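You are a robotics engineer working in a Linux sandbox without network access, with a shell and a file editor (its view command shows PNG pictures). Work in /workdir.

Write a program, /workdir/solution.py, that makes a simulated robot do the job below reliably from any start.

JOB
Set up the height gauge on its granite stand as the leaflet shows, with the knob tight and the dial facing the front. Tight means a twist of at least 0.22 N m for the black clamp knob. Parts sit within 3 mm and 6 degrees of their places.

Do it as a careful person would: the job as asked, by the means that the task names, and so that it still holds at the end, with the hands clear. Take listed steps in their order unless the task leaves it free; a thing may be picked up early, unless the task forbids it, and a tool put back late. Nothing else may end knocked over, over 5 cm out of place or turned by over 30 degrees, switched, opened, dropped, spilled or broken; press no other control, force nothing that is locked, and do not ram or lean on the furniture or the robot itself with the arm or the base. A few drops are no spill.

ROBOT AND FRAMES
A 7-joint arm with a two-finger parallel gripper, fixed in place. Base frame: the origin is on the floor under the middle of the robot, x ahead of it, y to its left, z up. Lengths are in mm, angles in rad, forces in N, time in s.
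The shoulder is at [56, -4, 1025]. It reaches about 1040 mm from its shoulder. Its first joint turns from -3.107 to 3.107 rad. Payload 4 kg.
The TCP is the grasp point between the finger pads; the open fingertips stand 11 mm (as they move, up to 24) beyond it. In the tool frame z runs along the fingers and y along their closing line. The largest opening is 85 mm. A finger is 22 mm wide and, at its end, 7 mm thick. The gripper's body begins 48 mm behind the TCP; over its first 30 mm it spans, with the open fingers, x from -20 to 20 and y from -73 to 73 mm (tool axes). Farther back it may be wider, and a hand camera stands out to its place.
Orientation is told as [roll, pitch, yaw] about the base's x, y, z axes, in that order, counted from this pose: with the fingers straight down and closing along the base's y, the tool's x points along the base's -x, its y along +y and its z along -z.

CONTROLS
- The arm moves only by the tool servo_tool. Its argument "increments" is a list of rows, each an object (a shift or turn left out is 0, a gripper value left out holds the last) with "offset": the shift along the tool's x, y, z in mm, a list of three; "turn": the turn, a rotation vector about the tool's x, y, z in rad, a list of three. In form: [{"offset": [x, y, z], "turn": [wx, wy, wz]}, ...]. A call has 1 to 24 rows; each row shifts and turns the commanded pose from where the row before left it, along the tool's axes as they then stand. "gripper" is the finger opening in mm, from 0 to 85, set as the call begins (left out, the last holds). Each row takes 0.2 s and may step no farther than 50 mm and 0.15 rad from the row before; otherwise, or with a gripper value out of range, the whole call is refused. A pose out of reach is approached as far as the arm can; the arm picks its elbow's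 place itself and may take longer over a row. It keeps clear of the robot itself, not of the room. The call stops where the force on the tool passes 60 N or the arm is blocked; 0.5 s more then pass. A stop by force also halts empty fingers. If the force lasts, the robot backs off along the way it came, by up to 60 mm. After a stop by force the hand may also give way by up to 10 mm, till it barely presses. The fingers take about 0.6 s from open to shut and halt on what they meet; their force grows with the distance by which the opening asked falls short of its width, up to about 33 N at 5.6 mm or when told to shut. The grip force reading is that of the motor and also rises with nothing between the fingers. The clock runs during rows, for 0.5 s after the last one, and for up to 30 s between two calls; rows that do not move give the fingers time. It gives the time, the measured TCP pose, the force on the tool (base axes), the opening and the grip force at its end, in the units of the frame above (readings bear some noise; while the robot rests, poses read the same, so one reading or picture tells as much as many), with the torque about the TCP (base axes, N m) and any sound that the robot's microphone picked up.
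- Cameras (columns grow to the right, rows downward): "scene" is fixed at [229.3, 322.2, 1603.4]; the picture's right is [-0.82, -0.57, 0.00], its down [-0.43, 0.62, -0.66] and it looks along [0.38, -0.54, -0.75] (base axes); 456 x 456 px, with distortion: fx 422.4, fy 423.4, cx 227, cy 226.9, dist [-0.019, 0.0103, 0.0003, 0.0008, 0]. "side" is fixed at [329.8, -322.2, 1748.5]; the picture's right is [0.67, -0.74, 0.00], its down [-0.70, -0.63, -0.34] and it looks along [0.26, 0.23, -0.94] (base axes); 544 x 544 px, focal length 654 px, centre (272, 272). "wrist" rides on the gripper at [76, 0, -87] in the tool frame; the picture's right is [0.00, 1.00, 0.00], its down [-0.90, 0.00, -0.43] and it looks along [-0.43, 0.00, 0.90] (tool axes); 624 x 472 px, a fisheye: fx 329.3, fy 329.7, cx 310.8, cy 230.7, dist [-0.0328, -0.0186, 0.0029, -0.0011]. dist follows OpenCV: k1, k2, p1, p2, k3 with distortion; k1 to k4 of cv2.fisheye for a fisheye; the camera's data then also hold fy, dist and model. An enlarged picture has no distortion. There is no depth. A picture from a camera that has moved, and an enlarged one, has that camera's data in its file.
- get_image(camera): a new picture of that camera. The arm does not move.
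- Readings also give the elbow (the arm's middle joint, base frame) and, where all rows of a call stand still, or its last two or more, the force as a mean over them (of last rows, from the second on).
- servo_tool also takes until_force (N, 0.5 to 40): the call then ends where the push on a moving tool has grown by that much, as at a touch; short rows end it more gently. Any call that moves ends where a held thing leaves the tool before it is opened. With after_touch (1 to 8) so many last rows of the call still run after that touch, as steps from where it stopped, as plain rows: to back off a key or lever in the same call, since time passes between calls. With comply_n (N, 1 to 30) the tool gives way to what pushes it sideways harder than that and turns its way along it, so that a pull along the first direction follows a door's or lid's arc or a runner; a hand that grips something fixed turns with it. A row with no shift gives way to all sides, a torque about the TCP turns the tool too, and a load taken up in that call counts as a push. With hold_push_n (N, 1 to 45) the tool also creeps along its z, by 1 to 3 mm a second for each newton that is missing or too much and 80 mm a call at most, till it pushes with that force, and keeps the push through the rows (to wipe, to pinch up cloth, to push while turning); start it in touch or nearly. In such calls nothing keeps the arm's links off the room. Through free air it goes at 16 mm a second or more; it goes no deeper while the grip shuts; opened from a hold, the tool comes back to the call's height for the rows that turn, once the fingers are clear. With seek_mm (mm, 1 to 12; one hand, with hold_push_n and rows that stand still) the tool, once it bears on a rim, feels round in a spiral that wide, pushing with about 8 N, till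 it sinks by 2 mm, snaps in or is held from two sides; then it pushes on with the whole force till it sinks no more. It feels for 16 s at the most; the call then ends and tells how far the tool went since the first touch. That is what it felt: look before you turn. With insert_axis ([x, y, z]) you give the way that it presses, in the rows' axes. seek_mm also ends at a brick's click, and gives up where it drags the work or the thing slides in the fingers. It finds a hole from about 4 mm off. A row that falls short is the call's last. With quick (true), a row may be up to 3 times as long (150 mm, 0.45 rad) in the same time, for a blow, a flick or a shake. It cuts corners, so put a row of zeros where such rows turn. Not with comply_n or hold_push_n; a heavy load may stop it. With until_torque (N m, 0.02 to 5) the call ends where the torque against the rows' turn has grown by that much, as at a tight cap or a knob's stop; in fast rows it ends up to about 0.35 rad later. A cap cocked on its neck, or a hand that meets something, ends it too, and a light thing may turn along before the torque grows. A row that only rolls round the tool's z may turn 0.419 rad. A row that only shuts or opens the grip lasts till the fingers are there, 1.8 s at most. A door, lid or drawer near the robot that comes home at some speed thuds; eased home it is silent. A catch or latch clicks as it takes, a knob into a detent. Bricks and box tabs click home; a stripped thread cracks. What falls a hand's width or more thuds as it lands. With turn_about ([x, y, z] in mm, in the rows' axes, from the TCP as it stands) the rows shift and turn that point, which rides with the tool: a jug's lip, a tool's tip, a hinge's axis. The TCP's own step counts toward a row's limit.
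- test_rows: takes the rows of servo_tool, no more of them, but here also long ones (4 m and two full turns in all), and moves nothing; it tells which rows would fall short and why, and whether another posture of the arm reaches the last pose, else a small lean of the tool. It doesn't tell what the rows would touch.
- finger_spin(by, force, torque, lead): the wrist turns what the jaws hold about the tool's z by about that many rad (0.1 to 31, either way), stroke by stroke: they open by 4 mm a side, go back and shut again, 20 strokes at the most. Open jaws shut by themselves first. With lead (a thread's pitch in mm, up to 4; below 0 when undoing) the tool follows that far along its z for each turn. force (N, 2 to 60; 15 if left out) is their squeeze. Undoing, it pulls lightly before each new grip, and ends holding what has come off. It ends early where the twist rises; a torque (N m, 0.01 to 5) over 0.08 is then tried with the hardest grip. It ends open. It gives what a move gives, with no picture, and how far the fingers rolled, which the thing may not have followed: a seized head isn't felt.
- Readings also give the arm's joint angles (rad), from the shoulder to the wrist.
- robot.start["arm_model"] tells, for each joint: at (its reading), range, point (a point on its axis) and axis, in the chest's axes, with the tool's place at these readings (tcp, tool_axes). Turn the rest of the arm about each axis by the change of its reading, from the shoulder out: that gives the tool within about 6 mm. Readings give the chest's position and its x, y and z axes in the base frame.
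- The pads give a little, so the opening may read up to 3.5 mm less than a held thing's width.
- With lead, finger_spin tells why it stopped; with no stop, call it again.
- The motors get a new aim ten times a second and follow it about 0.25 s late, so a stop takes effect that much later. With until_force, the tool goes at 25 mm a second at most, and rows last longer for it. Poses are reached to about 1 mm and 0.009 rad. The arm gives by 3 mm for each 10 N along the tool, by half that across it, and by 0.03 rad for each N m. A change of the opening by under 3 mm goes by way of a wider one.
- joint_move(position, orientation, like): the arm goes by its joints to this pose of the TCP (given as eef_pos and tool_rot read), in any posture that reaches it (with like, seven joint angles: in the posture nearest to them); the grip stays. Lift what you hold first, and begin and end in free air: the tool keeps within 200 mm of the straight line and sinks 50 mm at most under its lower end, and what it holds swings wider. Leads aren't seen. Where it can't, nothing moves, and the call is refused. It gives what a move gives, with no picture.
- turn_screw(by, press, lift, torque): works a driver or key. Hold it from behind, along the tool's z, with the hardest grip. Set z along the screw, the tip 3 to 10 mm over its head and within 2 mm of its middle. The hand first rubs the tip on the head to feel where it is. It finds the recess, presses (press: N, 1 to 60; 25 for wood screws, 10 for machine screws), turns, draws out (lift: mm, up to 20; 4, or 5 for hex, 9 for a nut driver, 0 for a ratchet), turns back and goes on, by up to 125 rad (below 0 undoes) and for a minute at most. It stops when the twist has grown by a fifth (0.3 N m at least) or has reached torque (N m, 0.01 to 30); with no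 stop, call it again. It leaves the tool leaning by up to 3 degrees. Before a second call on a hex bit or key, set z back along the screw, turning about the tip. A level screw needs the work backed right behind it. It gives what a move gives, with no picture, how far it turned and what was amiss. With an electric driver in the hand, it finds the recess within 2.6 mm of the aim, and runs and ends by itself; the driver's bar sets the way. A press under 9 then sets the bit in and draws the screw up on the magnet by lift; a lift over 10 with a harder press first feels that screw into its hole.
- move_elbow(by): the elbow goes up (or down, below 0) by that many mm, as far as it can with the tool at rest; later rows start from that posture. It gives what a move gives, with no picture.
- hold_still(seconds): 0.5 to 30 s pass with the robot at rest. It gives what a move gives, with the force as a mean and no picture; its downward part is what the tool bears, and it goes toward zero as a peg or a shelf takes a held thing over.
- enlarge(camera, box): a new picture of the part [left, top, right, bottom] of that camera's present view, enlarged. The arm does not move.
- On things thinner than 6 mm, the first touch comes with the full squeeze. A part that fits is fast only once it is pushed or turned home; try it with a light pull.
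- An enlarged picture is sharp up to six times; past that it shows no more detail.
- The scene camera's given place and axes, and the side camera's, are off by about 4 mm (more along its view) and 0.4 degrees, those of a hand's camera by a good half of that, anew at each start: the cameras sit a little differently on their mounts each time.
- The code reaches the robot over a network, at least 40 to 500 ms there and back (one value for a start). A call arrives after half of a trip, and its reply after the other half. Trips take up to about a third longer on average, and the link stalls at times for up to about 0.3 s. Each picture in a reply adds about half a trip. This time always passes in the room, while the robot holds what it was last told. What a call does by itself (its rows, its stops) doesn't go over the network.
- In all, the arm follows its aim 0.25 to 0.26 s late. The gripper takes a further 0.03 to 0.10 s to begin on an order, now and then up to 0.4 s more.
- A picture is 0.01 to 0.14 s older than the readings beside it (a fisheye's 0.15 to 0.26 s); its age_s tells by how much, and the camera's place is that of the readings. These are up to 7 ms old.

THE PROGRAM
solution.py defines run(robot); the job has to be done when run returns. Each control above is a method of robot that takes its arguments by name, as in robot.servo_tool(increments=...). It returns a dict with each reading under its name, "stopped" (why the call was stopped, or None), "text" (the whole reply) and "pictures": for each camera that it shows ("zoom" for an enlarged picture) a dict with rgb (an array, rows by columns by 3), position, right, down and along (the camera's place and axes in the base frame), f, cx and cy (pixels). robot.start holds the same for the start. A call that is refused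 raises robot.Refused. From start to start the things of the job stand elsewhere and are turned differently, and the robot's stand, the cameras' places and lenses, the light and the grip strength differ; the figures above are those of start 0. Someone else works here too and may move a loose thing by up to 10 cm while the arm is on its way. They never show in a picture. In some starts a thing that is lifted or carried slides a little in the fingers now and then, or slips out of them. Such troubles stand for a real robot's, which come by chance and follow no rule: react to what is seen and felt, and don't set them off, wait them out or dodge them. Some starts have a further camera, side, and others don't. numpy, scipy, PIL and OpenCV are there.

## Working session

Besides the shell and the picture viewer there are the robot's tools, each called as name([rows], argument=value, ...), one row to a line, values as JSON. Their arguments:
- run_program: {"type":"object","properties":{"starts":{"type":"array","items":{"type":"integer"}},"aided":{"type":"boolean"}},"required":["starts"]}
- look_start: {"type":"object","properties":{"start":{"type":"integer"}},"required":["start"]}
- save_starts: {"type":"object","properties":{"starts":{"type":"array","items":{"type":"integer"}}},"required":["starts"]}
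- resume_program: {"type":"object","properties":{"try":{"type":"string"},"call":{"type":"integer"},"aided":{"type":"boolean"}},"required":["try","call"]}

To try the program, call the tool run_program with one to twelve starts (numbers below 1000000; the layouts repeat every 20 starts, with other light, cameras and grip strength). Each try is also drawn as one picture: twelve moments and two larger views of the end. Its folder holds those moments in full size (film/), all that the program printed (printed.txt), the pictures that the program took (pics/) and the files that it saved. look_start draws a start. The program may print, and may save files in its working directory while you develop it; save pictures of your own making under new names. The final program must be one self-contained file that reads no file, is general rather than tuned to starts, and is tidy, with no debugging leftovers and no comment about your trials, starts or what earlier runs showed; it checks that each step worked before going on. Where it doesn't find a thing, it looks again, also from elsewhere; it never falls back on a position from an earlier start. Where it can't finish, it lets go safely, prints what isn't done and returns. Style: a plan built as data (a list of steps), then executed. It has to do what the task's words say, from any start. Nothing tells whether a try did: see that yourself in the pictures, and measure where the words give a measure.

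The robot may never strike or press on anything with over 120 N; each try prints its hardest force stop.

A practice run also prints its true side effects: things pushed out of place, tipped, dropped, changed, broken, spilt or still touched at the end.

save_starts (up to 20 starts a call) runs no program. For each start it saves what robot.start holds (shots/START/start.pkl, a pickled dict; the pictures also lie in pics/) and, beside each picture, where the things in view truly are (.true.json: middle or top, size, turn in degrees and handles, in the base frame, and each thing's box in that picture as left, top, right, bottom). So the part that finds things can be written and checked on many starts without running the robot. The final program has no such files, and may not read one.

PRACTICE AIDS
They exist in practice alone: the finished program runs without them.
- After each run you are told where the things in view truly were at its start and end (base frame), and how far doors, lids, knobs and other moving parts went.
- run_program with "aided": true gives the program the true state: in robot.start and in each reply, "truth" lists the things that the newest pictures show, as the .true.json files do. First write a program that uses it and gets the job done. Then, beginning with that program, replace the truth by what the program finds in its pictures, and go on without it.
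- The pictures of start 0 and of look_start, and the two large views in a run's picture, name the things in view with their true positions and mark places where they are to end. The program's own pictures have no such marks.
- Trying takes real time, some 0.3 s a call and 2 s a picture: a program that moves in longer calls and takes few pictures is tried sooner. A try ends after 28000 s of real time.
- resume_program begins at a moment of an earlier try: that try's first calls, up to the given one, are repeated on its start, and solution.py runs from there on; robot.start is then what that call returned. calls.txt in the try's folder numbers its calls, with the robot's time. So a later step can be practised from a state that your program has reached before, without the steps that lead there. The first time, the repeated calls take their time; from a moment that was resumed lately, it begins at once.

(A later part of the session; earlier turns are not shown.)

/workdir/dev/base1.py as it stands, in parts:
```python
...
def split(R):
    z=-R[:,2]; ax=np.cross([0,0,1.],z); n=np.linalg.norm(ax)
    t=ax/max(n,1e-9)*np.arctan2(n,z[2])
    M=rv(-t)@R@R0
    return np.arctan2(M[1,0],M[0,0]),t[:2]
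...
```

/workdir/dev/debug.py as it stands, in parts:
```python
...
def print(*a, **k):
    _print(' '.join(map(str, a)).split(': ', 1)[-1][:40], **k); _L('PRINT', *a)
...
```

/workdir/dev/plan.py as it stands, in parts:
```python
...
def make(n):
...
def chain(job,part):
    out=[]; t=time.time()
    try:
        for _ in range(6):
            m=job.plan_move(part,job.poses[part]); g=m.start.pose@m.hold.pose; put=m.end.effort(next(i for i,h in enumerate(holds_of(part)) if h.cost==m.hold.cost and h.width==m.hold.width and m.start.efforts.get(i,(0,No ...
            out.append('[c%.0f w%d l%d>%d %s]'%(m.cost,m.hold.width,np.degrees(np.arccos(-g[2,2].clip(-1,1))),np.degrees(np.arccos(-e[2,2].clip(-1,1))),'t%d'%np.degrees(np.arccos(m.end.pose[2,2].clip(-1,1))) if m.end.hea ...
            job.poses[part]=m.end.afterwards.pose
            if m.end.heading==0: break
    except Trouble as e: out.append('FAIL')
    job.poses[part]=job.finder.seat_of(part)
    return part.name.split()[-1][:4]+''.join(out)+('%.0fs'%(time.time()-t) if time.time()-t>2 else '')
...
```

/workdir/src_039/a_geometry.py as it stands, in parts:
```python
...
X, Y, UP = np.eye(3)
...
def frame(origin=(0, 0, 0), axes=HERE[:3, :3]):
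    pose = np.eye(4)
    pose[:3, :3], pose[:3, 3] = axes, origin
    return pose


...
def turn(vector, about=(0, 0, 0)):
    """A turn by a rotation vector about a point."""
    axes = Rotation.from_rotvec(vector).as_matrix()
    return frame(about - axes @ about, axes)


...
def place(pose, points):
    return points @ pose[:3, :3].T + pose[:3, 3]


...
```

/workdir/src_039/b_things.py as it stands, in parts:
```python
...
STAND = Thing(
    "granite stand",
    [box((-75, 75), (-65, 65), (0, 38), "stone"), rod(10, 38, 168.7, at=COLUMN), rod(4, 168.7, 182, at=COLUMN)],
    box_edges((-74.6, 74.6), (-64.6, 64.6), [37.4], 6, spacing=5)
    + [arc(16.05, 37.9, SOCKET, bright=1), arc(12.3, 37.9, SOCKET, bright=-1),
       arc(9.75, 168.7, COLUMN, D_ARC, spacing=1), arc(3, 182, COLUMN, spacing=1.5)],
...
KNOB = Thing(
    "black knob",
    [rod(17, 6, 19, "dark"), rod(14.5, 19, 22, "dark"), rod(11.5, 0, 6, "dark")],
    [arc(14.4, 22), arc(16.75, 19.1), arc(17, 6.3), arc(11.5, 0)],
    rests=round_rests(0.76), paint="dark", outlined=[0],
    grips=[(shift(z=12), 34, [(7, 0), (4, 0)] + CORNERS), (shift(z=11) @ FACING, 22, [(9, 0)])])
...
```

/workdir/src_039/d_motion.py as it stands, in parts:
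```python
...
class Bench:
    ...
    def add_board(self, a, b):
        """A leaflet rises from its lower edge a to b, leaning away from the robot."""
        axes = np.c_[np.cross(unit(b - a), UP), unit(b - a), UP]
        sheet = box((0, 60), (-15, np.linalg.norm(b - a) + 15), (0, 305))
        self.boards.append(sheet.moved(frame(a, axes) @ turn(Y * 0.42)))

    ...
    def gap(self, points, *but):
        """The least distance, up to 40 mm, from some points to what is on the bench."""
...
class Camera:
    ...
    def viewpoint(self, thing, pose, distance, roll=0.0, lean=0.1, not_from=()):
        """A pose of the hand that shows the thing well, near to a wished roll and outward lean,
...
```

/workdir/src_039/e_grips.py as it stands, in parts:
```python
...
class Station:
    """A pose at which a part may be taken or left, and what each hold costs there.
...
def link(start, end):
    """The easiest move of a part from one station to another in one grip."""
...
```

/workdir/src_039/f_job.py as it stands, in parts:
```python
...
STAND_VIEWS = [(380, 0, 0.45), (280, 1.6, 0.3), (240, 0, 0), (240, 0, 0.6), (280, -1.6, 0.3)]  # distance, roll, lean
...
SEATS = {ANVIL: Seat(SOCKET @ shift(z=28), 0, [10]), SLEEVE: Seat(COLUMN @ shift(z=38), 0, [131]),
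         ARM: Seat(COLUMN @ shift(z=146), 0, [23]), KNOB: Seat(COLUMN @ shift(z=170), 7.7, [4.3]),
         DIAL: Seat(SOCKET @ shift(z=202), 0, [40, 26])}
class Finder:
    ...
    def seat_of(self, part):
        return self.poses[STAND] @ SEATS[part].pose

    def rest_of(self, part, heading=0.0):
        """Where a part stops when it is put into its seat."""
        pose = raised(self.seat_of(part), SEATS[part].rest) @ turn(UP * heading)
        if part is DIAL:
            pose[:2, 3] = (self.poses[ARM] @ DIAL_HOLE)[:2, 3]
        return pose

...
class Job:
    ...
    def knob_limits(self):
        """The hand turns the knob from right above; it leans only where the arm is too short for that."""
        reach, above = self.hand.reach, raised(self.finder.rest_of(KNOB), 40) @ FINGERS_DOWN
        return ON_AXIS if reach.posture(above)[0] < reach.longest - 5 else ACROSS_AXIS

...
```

run_program(starts=[270,271,272,273,274,275,276,277,278,279], aided=false)

```text
start 270: the program ran to its end; ended at 705 s after 259 calls; force stops 0; side effects: none; picture: runs/040_start270/film.png
truly, at the start (base frame, mm): granite gauge stand middle [697.0, -91.0, 831.0], turned 169.0 degrees; round anvil middle [679.0, 62.0, 752.0], turned 47.0 degrees; brass height sleeve middle [659.0, 140.0, 794.0], turned -51.0 degrees; blue gauge arm middle [499.0, -216.0, 752.0], turned 34.0 degrees; dial gauge middle [769.0, -258.0, 801.0], turned -76.0 degrees; black clamp knob middle [684.0, -243.0, 751.0], turned 118.0 degrees; anvil holder middle [570.0, 90.0, 747.0], turned -90.0 degrees; blue hose plug middle [525.0, 345.0, 748.0], turned -176.0 degrees; green hose plug middle [575.0, 345.0, 748.0], turned -176.0 degrees; red hose plug middle [625.0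, 345.0, 748.0], turned -176.0 degrees; yellow hose plug middle [675.0, 345.0, 748.0], turned -176.0 degrees
truly, at the end (base frame, mm): granite gauge stand middle [697.0, -91.0, 831.0], turned 169.0 degrees; round anvil middle [703.0, -61.0, 780.0], turned -13.0 degrees; brass height sleeve middle [690.0, -125.0, 832.0], turned -74.0 degrees; blue gauge arm middle [696.0, -95.0, 898.0], turned 168.0 degrees; dial gauge middle [703.0, -62.0, 923.0], turned 168.0 degrees; black clamp knob middle [690.0, -125.0, 921.0], turned 66.0 degrees; anvil holder middle [570.0, 90.0, 747.0], turned -90.0 degrees
put the anvil into the socket: the round anvil is not where it was
The height gauge is set up.

start 271: the program ran to its end; ended at 846 s after 299 calls; force stops 0; side effects: none; picture: runs/040_start271/film.png
truly, at the start (base frame, mm): granite gauge stand middle [671.0, -90.0, 831.0], turned 87.0 degrees; round anvil middle [541.0, -88.0, 752.0], turned 132.0 degrees; brass height sleeve middle [460.0, -159.0, 794.0], turned -151.0 degrees; blue gauge arm middle [443.0, 43.0, 752.0], turned 2.0 degrees; dial gauge middle [735.0, -222.0, 801.0], turned -92.0 degrees; black clamp knob middle [515.0, -311.0, 751.0], turned 10.0 degrees; anvil holder middle [520.0, 90.0, 747.0], turned -90.0 degrees
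truly, at the end (base frame, mm): granite gauge stand middle [671.0, -90.0, 831.0], turned 87.0 degrees; round anvil middle [700.0, -92.0, 780.0], turned -38.0 degrees; brass height sleeve middle [636.0, -89.0, 832.0], turned -137.0 degrees; blue gauge arm middle [667.0, -90.0, 898.0], turned 87.0 degrees; dial gauge middle [701.0, -92.0, 923.0], turned 87.0 degrees; black clamp knob middle [636.0, -88.0, 921.0], turned -4.0 degrees; anvil holder middle [520.0, 90.0, 747.0], turned -90.0 degrees
screw the knob on tight: the fingers missed the black knob
The height gauge is set up.

start 272: the program ran to its end; ended at 656 s after 251 calls; force stops 0; side effects: none; picture: runs/040_start272/film.png
truly, at the start (base frame, mm): granite gauge stand middle [501.0, -117.0, 831.0], turned 158.0 degrees; round anvil middle [357.0, -87.0, 752.0], turned -57.0 degrees; brass height sleeve middle [439.0, 170.0, 794.0], turned -6.0 degrees; blue gauge arm middle [643.0, -397.0, 752.0], turned -49.0 degrees; dial gauge middle [638.0, -195.0, 749.0], turned -174.0 degrees; black clamp knob middle [396.0, -307.0, 751.0], turned -90.0 degrees; red hose plug middle [475.0, 295.0, 748.0], turned -176.0 degrees; yellow hose plug middle [525.0, 295.0, 748.0], turned -176.0 degrees; anvil holder middle [420.0, 40.0, 747.0], turned -90.0 degrees; green hose plug middle [425.0, 295.0, 748.0], turned -176.0 degrees; blue hose plug middle [375.0, 295.0, 748.0], turned -176.0 degrees; leaflet middle [790.0, -70.0, 873.0], turned -91.0 degrees
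truly, at the end (base frame, mm): granite gauge stand middle [501.0, -117.0, 831.0], turned 158.0 degrees; round anvil middle [512.0, -89.0, 780.0], turned -19.0 degrees; brass height sleeve middle [488.0, -149.0, 832.0], turned -44.0 degrees; blue gauge arm middle [499.0, -121.0, 898.0], turned 158.0 degrees; dial gauge middle [512.0, -90.0, 923.0], turned 159.0 degrees; black clamp knob middle [488.0, -150.0, 921.0], turned -99.0 degrees; anvil holder middle [420.0, 40.0, 747.0], turned -90.0 degrees
The height gauge is set up.

start 273: the program ran to its end; ended at 163 s after 88 calls; force stops 0; side effects: none; picture: runs/040_start273/film.png
truly, at the start (base frame, mm): granite gauge stand middle [700.0, -95.0, 831.0], turned 90.0 degrees; round anvil middle [750.0, 27.0, 752.0], turned -52.0 degrees; brass height sleeve middle [668.0, 104.0, 794.0], turned 107.0 degrees; blue gauge arm middle [559.0, -224.0, 752.0], turned 81.0 degrees; dial gauge middle [744.0, -244.0, 801.0], turned -115.0 degrees; black clamp knob middle [656.0, -308.0, 751.0], turned 50.0 degrees; anvil holder middle [570.0, 40.0, 747.0], turned -90.0 degrees; gauge holder middle [744.0, -245.0, 764.0], turned -115.0 degrees
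truly, at the end (base frame, mm): granite gauge stand middle [759.0, -81.0, 831.0], turned 92.0 degrees; round anvil middle [790.0, -80.0, 780.0], turned 64.0 degrees; brass height sleeve middle [668.0, 104.0, 794.0], turned 107.0 degrees; blue gauge arm middle [559.0, -224.0, 752.0], turned 81.0 degrees; dial gauge middle [744.0, -244.0, 801.0], turned -115.0 degrees; black clamp knob middle [656.0, -308.0, 751.0], turned 50.0 degrees; leaflet middle [941.0, -75.0, 873.0], turned -98.0 degrees; gauge holder middle [744.0, -245.0, 764.0], turned -115.0 degrees; anvil holder middle [570.0, 40.0, 747.0], turned -90.0 degrees
measure the stand: the stand is not where it was
put the anvil into the socket: the round anvil can't be looked at
put the anvil into the socket: the round anvil can't be looked at
put the anvil into the socket: the round anvil can't be looked at
put the anvil into the socket: the round anvil can't be looked at
put the anvil into the socket: the round anvil can't be looked at
Not done: put the anvil into the socket; put the sleeve over the column; put the arm onto the column; screw the knob on tight; put the dial gauge into the arm, facing the front; take the hand away

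start 274: the program ran to its end; ended at 657 s after 253 calls; force stops 0; side effects: none; picture: runs/040_start274/film.png
truly, at the start (base frame, mm): granite gauge stand middle [714.0, -3.0, 831.0], turned -108.0 degrees; round anvil middle [522.0, 2.0, 752.0], turned 158.0 degrees; brass height sleeve middle [708.0, 177.0, 794.0], turned -97.0 degrees; blue gauge arm middle [547.0, -140.0, 752.0], turned -49.0 degrees; dial gauge middle [752.0, -170.0, 801.0], turned -92.0 degrees; black clamp knob middle [571.0, -277.0, 751.0], turned 53.0 degrees; anvil holder middle [570.0, 140.0, 747.0], turned -90.0 degrees; gauge holder middle [752.0, -170.0, 764.0], turned -92.0 degrees
truly, at the end (base frame, mm): granite gauge stand middle [714.0, -3.0, 831.0], turned -108.0 degrees; round anvil middle [685.0, 6.0, 780.0], turned -84.0 degrees; brass height sleeve middle [747.0, -14.0, 832.0], turned -108.0 degrees; blue gauge arm middle [718.0, -4.0, 898.0], turned -108.0 degrees; dial gauge middle [686.0, 6.0, 923.0], turned -108.0 degrees; black clamp knob middle [747.0, -14.0, 921.0], turned 171.0 degrees; anvil holder middle [570.0, 140.0, 747.0], turned -90.0 degrees
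put the anvil into the socket: the round anvil is not where it was
The height gauge is set up.

start 275: the program ran to its end; ended at 629 s after 242 calls; force stops 0; side effects: none; picture: runs/040_start275/film.png
truly, at the start (base frame, mm): granite gauge stand middle [589.0, 46.0, 831.0], turned -129.0 degrees; round anvil middle [589.0, 269.0, 752.0], turned -93.0 degrees; brass height sleeve middle [518.0, 268.0, 794.0], turned 96.0 degrees; blue gauge arm middle [398.0, 185.0, 752.0], turned 169.0 degrees; dial gauge middle [543.0, -114.0, 801.0], turned -111.0 degrees; black clamp knob middle [654.0, -221.0, 751.0], turned 96.0 degrees; gauge holder middle [543.0, -115.0, 764.0], turned -111.0 degrees; worn felt middle [540.0, -430.0, 752.0], turned -90.0 degrees; brass hand nut middle [590.0, -580.0, 869.0], turned -90.0 degrees; steel flange middle [590.0, -580.0, 854.0], turned -90.0 degrees; new felt middle [590.0, -580.0, 836.0], turned -90.0 degrees; leaflet middle [827.0, 2.0, 873.0], turned -90.0 degrees
truly, at the end (base frame, mm): granite gauge stand middle [589.0, 46.0, 831.0], turned -129.0 degrees; round anvil middle [565.0, 65.0, 780.0], turned 124.0 degrees; brass height sleeve middle [616.0, 25.0, 832.0], turned 67.0 degrees; blue gauge arm middle [593.0, 44.0, 898.0], turned -129.0 degrees; dial gauge middle [566.0, 65.0, 923.0], turned -129.0 degrees; black clamp knob middle [617.0, 24.0, 921.0], turned 98.0 degrees; gauge holder middle [543.0, -114.0, 764.0], turned -111.0 degrees; anvil holder middle [470.0, 190.0, 747.0], turned -90.0 degrees
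The height gauge is set up.

start 276: the program ran to its end; ended at 594 s after 250 calls; force stops 0; side effects: none; picture: runs/040_start276/film.png
truly, at the start (base frame, mm): granite gauge stand middle [625.0, 17.0, 831.0], turned -101.0 degrees; round anvil middle [421.0, 292.0, 752.0], turned 51.0 degrees; brass height sleeve middle [553.0, 329.0, 794.0], turned -138.0 degrees; blue gauge arm middle [625.0, 181.0, 752.0], turned -108.0 degrees; dial gauge middle [693.0, -167.0, 801.0], turned -126.0 degrees; black clamp knob middle [478.0, -89.0, 751.0], turned 27.0 degrees; blue hose plug middle [425.0, 445.0, 748.0], turned -176.0 degrees; green hose plug middle [475.0, 445.0, 748.0], turned -176.0 degrees; red hose plug middle [525.0, 445.0, 748.0], turned -176.0 degrees; anvil holder middle [470.0, 190.0, 747.0], turned -90.0 degrees; yellow hose plug middle [575.0, 445.0, 748.0], turned -176.0 degrees
truly, at the end (base frame, mm): granite gauge stand middle [626.0, 17.0, 831.0], turned -101.0 degrees; round anvil middle [596.0, 23.0, 780.0], turned 52.0 degrees; brass height sleeve middle [659.0, 10.0, 832.0], turned -162.0 degrees; blue gauge arm middle [630.0, 16.0, 898.0], turned -102.0 degrees; dial gauge middle [596.0, 23.0, 923.0], turned -102.0 degrees; black clamp knob middle [660.0, 10.0, 921.0], turned 16.0 degrees; anvil holder middle [470.0, 190.0, 747.0], turned -90.0 degrees
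The height gauge is set up.

start 277: the program ran to its end; ended at 709 s after 274 calls; force stops 0; side effects: none; picture: runs/040_start277/film.png
truly, at the start (base frame, mm): granite gauge stand middle [623.0, 7.0, 831.0], turned -99.0 degrees; round anvil middle [475.0, 44.0, 752.0], turned -18.0 degrees; brass height sleeve middle [607.0, 176.0, 794.0], turned 151.0 degrees; blue gauge arm middle [472.0, -204.0, 752.0], turned 155.0 degrees; dial gauge middle [657.0, -171.0, 801.0], turned -94.0 degrees; black clamp knob middle [732.0, -240.0, 751.0], turned -110.0 degrees; anvil holder middle [520.0, 140.0, 747.0], turned -90.0 degrees; blue hose plug middle [475.0, 395.0, 748.0], turned -176.0 degrees; green hose plug middle [525.0, 395.0, 748.0], turned -176.0 degrees; red hose plug middle [575.0, 395.0, 748.0], turned -176.0 degrees; yellow hose plug middle [625.0, 395.0, 748.0], turned -176.0 degrees
truly, at the end (base frame, mm): granite gauge stand middle [623.0, 7.0, 831.0], turned -99.0 degrees; round anvil middle [594.0, 12.0, 780.0], turned 11.0 degrees; brass height sleeve middle [658.0, 2.0, 832.0], turned 132.0 degrees; blue gauge arm middle [628.0, 7.0, 898.0], turned -100.0 degrees; dial gauge middle [594.0, 12.0, 923.0], turned -99.0 degrees; black clamp knob middle [658.0, 2.0, 921.0], turned -115.0 degrees; anvil holder middle [520.0, 140.0, 747.0], turned -90.0 degrees
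put the sleeve over the column: the brass sleeve slipped out of the fingers
The height gauge is set up.

start 278: the program ran to its end; ended at 605 s after 231 calls; force stops 0; side effects: none; picture: runs/040_start278/film.png
truly, at the start (base frame, mm): granite gauge stand middle [610.0, 66.0, 831.0], turned -102.0 degrees; round anvil middle [440.0, 58.0, 752.0], turned 77.0 degrees; brass height sleeve middle [405.0, 137.0, 794.0], turned -159.0 degrees; blue gauge arm middle [550.0, -167.0, 752.0], turned 169.0 degrees; dial gauge middle [632.0, -195.0, 801.0], turned -75.0 degrees; black clamp knob middle [459.0, -148.0, 751.0], turned 65.0 degrees; anvil holder middle [470.0, 190.0, 747.0], turned -90.0 degrees; green hose plug middle [475.0, 444.0, 748.0], turned -176.0 degrees; red hose plug middle [525.0, 444.0, 748.0], turned -176.0 degrees; blue hose plug middle [425.0, 444.0, 748.0], turned -176.0 degrees; yellow hose plug middle [575.0, 444.0, 748.0], turned -176.0 degrees
truly, at the end (base frame, mm): granite gauge stand middle [610.0, 66.0, 831.0], turned -102.0 degrees; round anvil middle [580.0, 72.0, 780.0], turned -130.0 degrees; brass height sleeve middle [644.0, 59.0, 832.0], turned -178.0 degrees; blue gauge arm middle [614.0, 65.0, 898.0], turned -102.0 degrees; dial gauge middle [581.0, 73.0, 923.0], turned -102.0 degrees; black clamp knob middle [644.0, 59.0, 921.0], turned 88.0 degrees; anvil holder middle [470.0, 190.0, 747.0], turned -90.0 degrees
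The height gauge is set up.

start 279: the program ran to its end; ended at 653 s after 260 calls; force stops 0; side effects: none; picture: runs/040_start279/film.png
truly, at the start (base frame, mm): granite gauge stand middle [589.0, -99.0, 831.0], turned -106.0 degrees; round anvil middle [520.0, 172.0, 752.0], turned -176.0 degrees; brass height sleeve middle [656.0, 37.0, 794.0], turned 127.0 degrees; blue gauge arm middle [431.0, -121.0, 752.0], turned -149.0 degrees; dial gauge middle [645.0, -280.0, 801.0], turned -107.0 degrees; black clamp knob middle [518.0, -285.0, 751.0], turned 153.0 degrees; anvil holder middle [470.0, 90.0, 747.0], turned -90.0 degrees; gauge holder middle [645.0, -280.0, 764.0], turned -107.0 degrees; leaflet middle [846.0, -27.0, 873.0], turned -80.0 degrees; green hose plug middle [475.0, 345.0, 748.0], turned -176.0 degrees; red hose plug middle [525.0, 345.0, 748.0], turned -176.0 degrees
truly, at the end (base frame, mm): granite gauge stand middle [589.0, -99.0, 831.0], turned -106.0 degrees; round anvil middle [560.0, -91.0, 780.0], turned -160.0 degrees; brass height sleeve middle [623.0, -109.0, 832.0], turned 113.0 degrees; blue gauge arm middle [593.0, -100.0, 898.0], turned -107.0 degrees; dial gauge middle [560.0, -90.0, 923.0], turned -107.0 degrees; black clamp knob middle [622.0, -109.0, 921.0], turned -156.0 degrees; anvil holder middle [470.0, 90.0, 747.0], turned -90.0 degrees
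screw the knob on tight: the fingers missed the black knob
The height gauge is set up.
```

View /workdir/runs/040_start273/film.png

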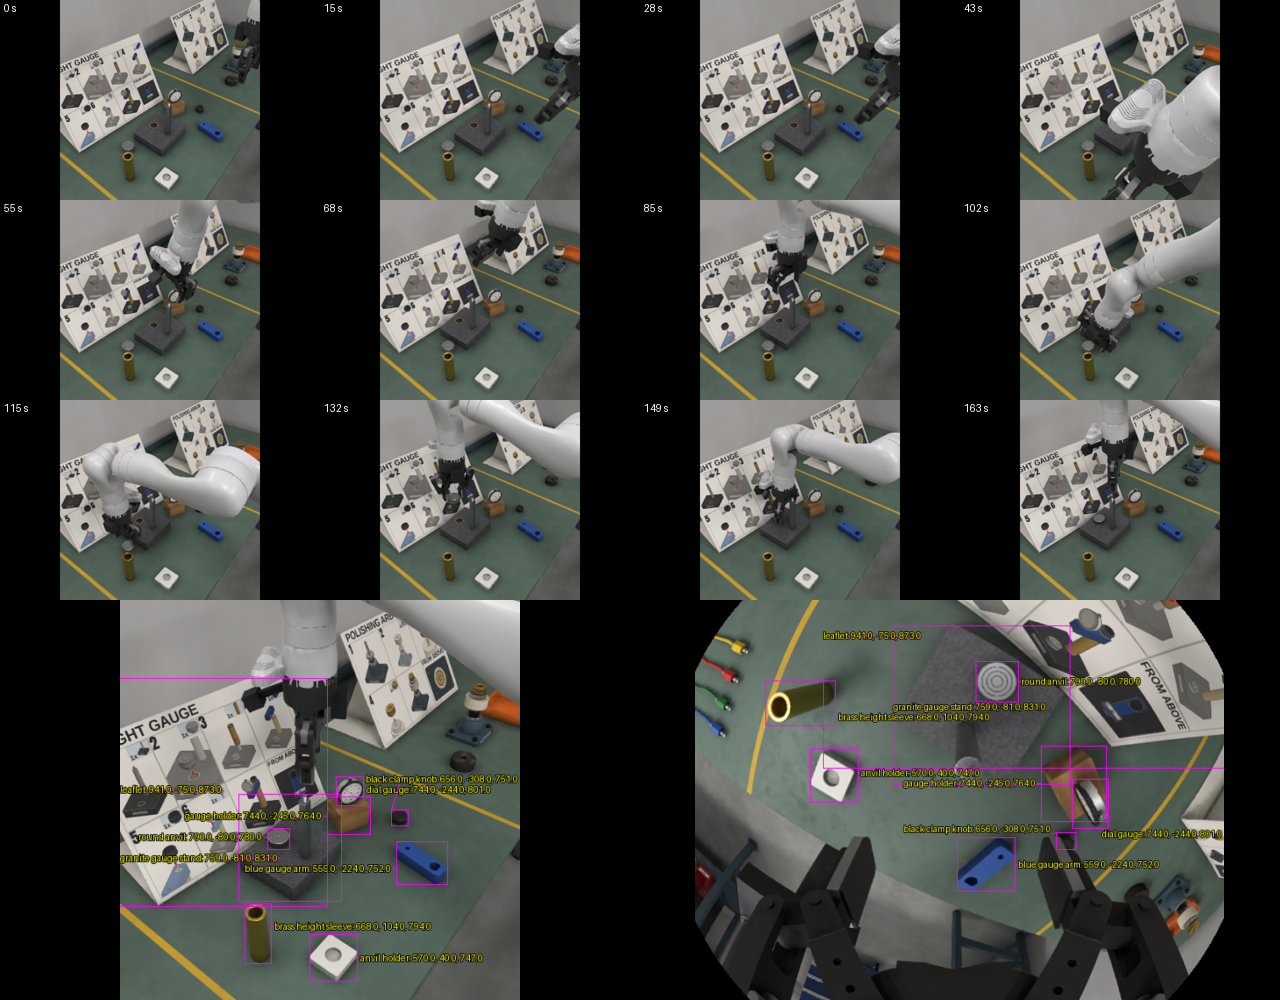

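```bash
cd /workdir
cat > dev/t27.py <<'EOF'
exec(open('/workdir/dev/plan.py').read().split("if __name__")[0])
def looks(job, thing, pose):
    cam=job.finder.camera; out=''
    job.poses[thing]=pose
    try: cam.viewpoint(thing,pose,150+1.6*thing.radius,not_from=[UP]); out+='c'
    except Trouble: out+='C!'
    try: cam.viewpoint(thing,pose,340,not_from=[UP]); out+='e'
    except Trouble: out+='E!'
    return out
def trial(n, d, yaw=0):
    job=make(n); b=job.bench; st=b.poses[STAND]; b.poses[STAND]=st=frame(d)@turn(UP*yaw,st[:3,3])@st
    b.boards=[]; x=LEAF.get(n,900)-62; y=st[1,3]; b.add_board(np.array([x,y-210,740.]),np.array([x,y+210,740.]))
    g=b.gap(place(st,STAND.skin),STAND)
    if g<3: return None
    out=['L%d'%n, str(np.round(st[:2,3])), 'S'+looks(job,STAND,st)]
    for dist,roll,lean in STAND_VIEWS:
        try: job.finder.camera.viewpoint(STAND,st,dist,roll,lean)
        except Trouble: out.append('CAL!')
    for p in SEATS:
        r=chain(job,p); out.append(p.name.split()[-1][:4]+('!FAIL' if 'FAIL' in r else str(r.count('[')))+looks(job,p,job.finder.seat_of(p)))
        if p is KNOB:
            s,e=(Station(job.hand,KNOB,q,job.knob_limits()) for q in (job.finder.rest_of(KNOB),job.finder.seat_of(KNOB)))
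            if not link(s,e).hold: out.append('TURN!')
        job.finder.fitted[p]=SEATS[p].pose
    return ' '.join(out)
LEAF={0:862,1:779,2:788,3:828,4:895,6:945,7:797,9:893,10:957,12:790,13:941,14:963,15:827,19:846,5:865,8:880,11:910,16:865,17:860,18:850}
if __name__=='__main__':
    if sys.argv[1]=='one': print(trial(13,np.array([59,14,0.]),0.035))
    else:
        for n in list(range(20))[int(sys.argv[1])::2]:
            for d in ([60,10],[95,0],[60,-70],[60,70]):
                r=trial(n,np.r_[d,0.],0)
                if r: print(r,flush=True)
EOF
sed -i 's/m=job.plan_move(part,job.poses\[part\]); /m=job.plan_move(part,job.poses[part]); m.hold or (_ for _ in ()).throw(Trouble()); /' dev/plan.py; python dev/t27.py one
```

```text
L13 [759. -81.] Sce anvi1C!e slee1ce arm1ce knob1ce gaug3ce
```

```bash
cd /workdir; ls; cmp solution.py dev/final_039.py && echo same; wc -l solution.py; cat build.sh; grep -n "def viewpoint" -A75 src/d_motion.py
```

```text
__pycache__
build.sh
dev
pics
runs
shots
solution.py
src
src_017
src_018
src_020
src_022
src_025
src_026
src_030
src_034
src_039
start0
same
1977 solution.py
#!/bin/bash
# ./build.sh [final|dump]
cd /workdir
cat src/a_geometry.py src/b_things.py src/c_vision.py src/d_motion.py src/e_grips.py src/f_job.py > solution.py
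if [ "$1" != final ]; then cat dev/debug.py >> solution.py; fi
if [ "$1" = dump ]; then echo "_S['dump'] = True" >> solution.py; fi
python -m py_compile solution.py && wc -l solution.py
447:    def viewpoint(self, thing, pose, distance, roll=0.0, lean=0.1, not_from=()):
448-        """A pose of the hand that shows the thing well, near to a wished roll and outward lean,
449-        and not from some directions."""
450-        reach, centre = self.hand.reach, thing.centre(pose)
451-        azimuth = reach.azimuth(centre)
452-        side = np.array([np.sin(azimuth), -np.cos(azimuth)])
453-        target = place(self.seat, np.array([0, -0.1, 1]) * distance)
454-        points, others = place(pose, thing.skin[::7]), self.hand.bench.solids(thing)
455-        options = []
456-        for yaw, tip, extra in itertools.product(np.linspace(-2, 2, 11), np.linspace(-0.15, 0.6, 6), (1, 1.3)):
457-            option = hand_pose(np.r_[centre, side * tip, azimuth + PI + yaw]) @ frame(-target * extra)
458-            eye = (option @ self.seat)[:3, 3]
459-            cost = reach.strain(option) + abs(yaw - roll) + 3 * abs(tip - lean) + 3 * extra
460-            cost += sum(15 * ramp(np.linalg.norm(unit(eye - centre) - way), 0.5, 0.1) for way in not_from)
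461-            options.append((cost + 10 * (1 - in_sight(points, eye, others).mean()), option))
462-        for cost, option in sorted(options, key=lambda entry: entry[0]):
463-            if cost < np.inf and self.hand.room(option) > 25:
464-                return option
465-        raise Trouble(f"the {thing.name} can't be looked at")
466-
```

```bash
cd /workdir; cat dev/t27.py; nproc
```

```text
exec(open('/workdir/dev/plan.py').read().split("if __name__")[0])
def looks(job, thing, pose):
    cam=job.finder.camera; out=''
    job.poses[thing]=pose
    try: cam.viewpoint(thing,pose,150+1.6*thing.radius,not_from=[UP]); out+='c'
    except Trouble: out+='C!'
    try: cam.viewpoint(thing,pose,340,not_from=[UP]); out+='e'
    except Trouble: out+='E!'
    return out
def trial(n, d, yaw=0):
    job=make(n); b=job.bench; st=b.poses[STAND]; b.poses[STAND]=st=frame(d)@turn(UP*yaw,st[:3,3])@st
    b.boards=[]; x=LEAF.get(n,900)-62; y=st[1,3]; b.add_board(np.array([x,y-210,740.]),np.array([x,y+210,740.]))
    g=b.gap(place(st,STAND.skin),STAND)
    if g<3: return None
    out=['L%d'%n, str(np.round(st[:2,3])), 'S'+looks(job,STAND,st)]
    for dist,roll,lean in STAND_VIEWS:
        try: job.finder.camera.viewpoint(STAND,st,dist,roll,lean)
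        except Trouble: out.append('CAL!')
    for p in SEATS:
        r=chain(job,p); out.append(p.name.split()[-1][:4]+('!FAIL' if 'FAIL' in r else str(r.count('[')))+looks(job,p,job.finder.seat_of(p)))
        if p is KNOB:
            s,e=(Station(job.hand,KNOB,q,job.knob_limits()) for q in (job.finder.rest_of(KNOB),job.finder.seat_of(KNOB)))
            if not link(s,e).hold: out.append('TURN!')
        job.finder.fitted[p]=SEATS[p].pose
    return ' '.join(out)
LEAF={0:862,1:779,2:788,3:828,4:895,6:945,7:797,9:893,10:957,12:790,13:941,14:963,15:827,19:846,5:865,8:880,11:910,16:865,17:860,18:850}
if __name__=='__main__':
    if sys.argv[1]=='one': print(trial(13,np.array([59,14,0.]),0.035))
    else:
        for n in list(range(20))[int(sys.argv[1])::2]:
            for d in ([60,10],[95,0],[60,-70],[60,70]):
                r=trial(n,np.r_[d,0.],0)
                if r: print(r,flush=True)
2
```

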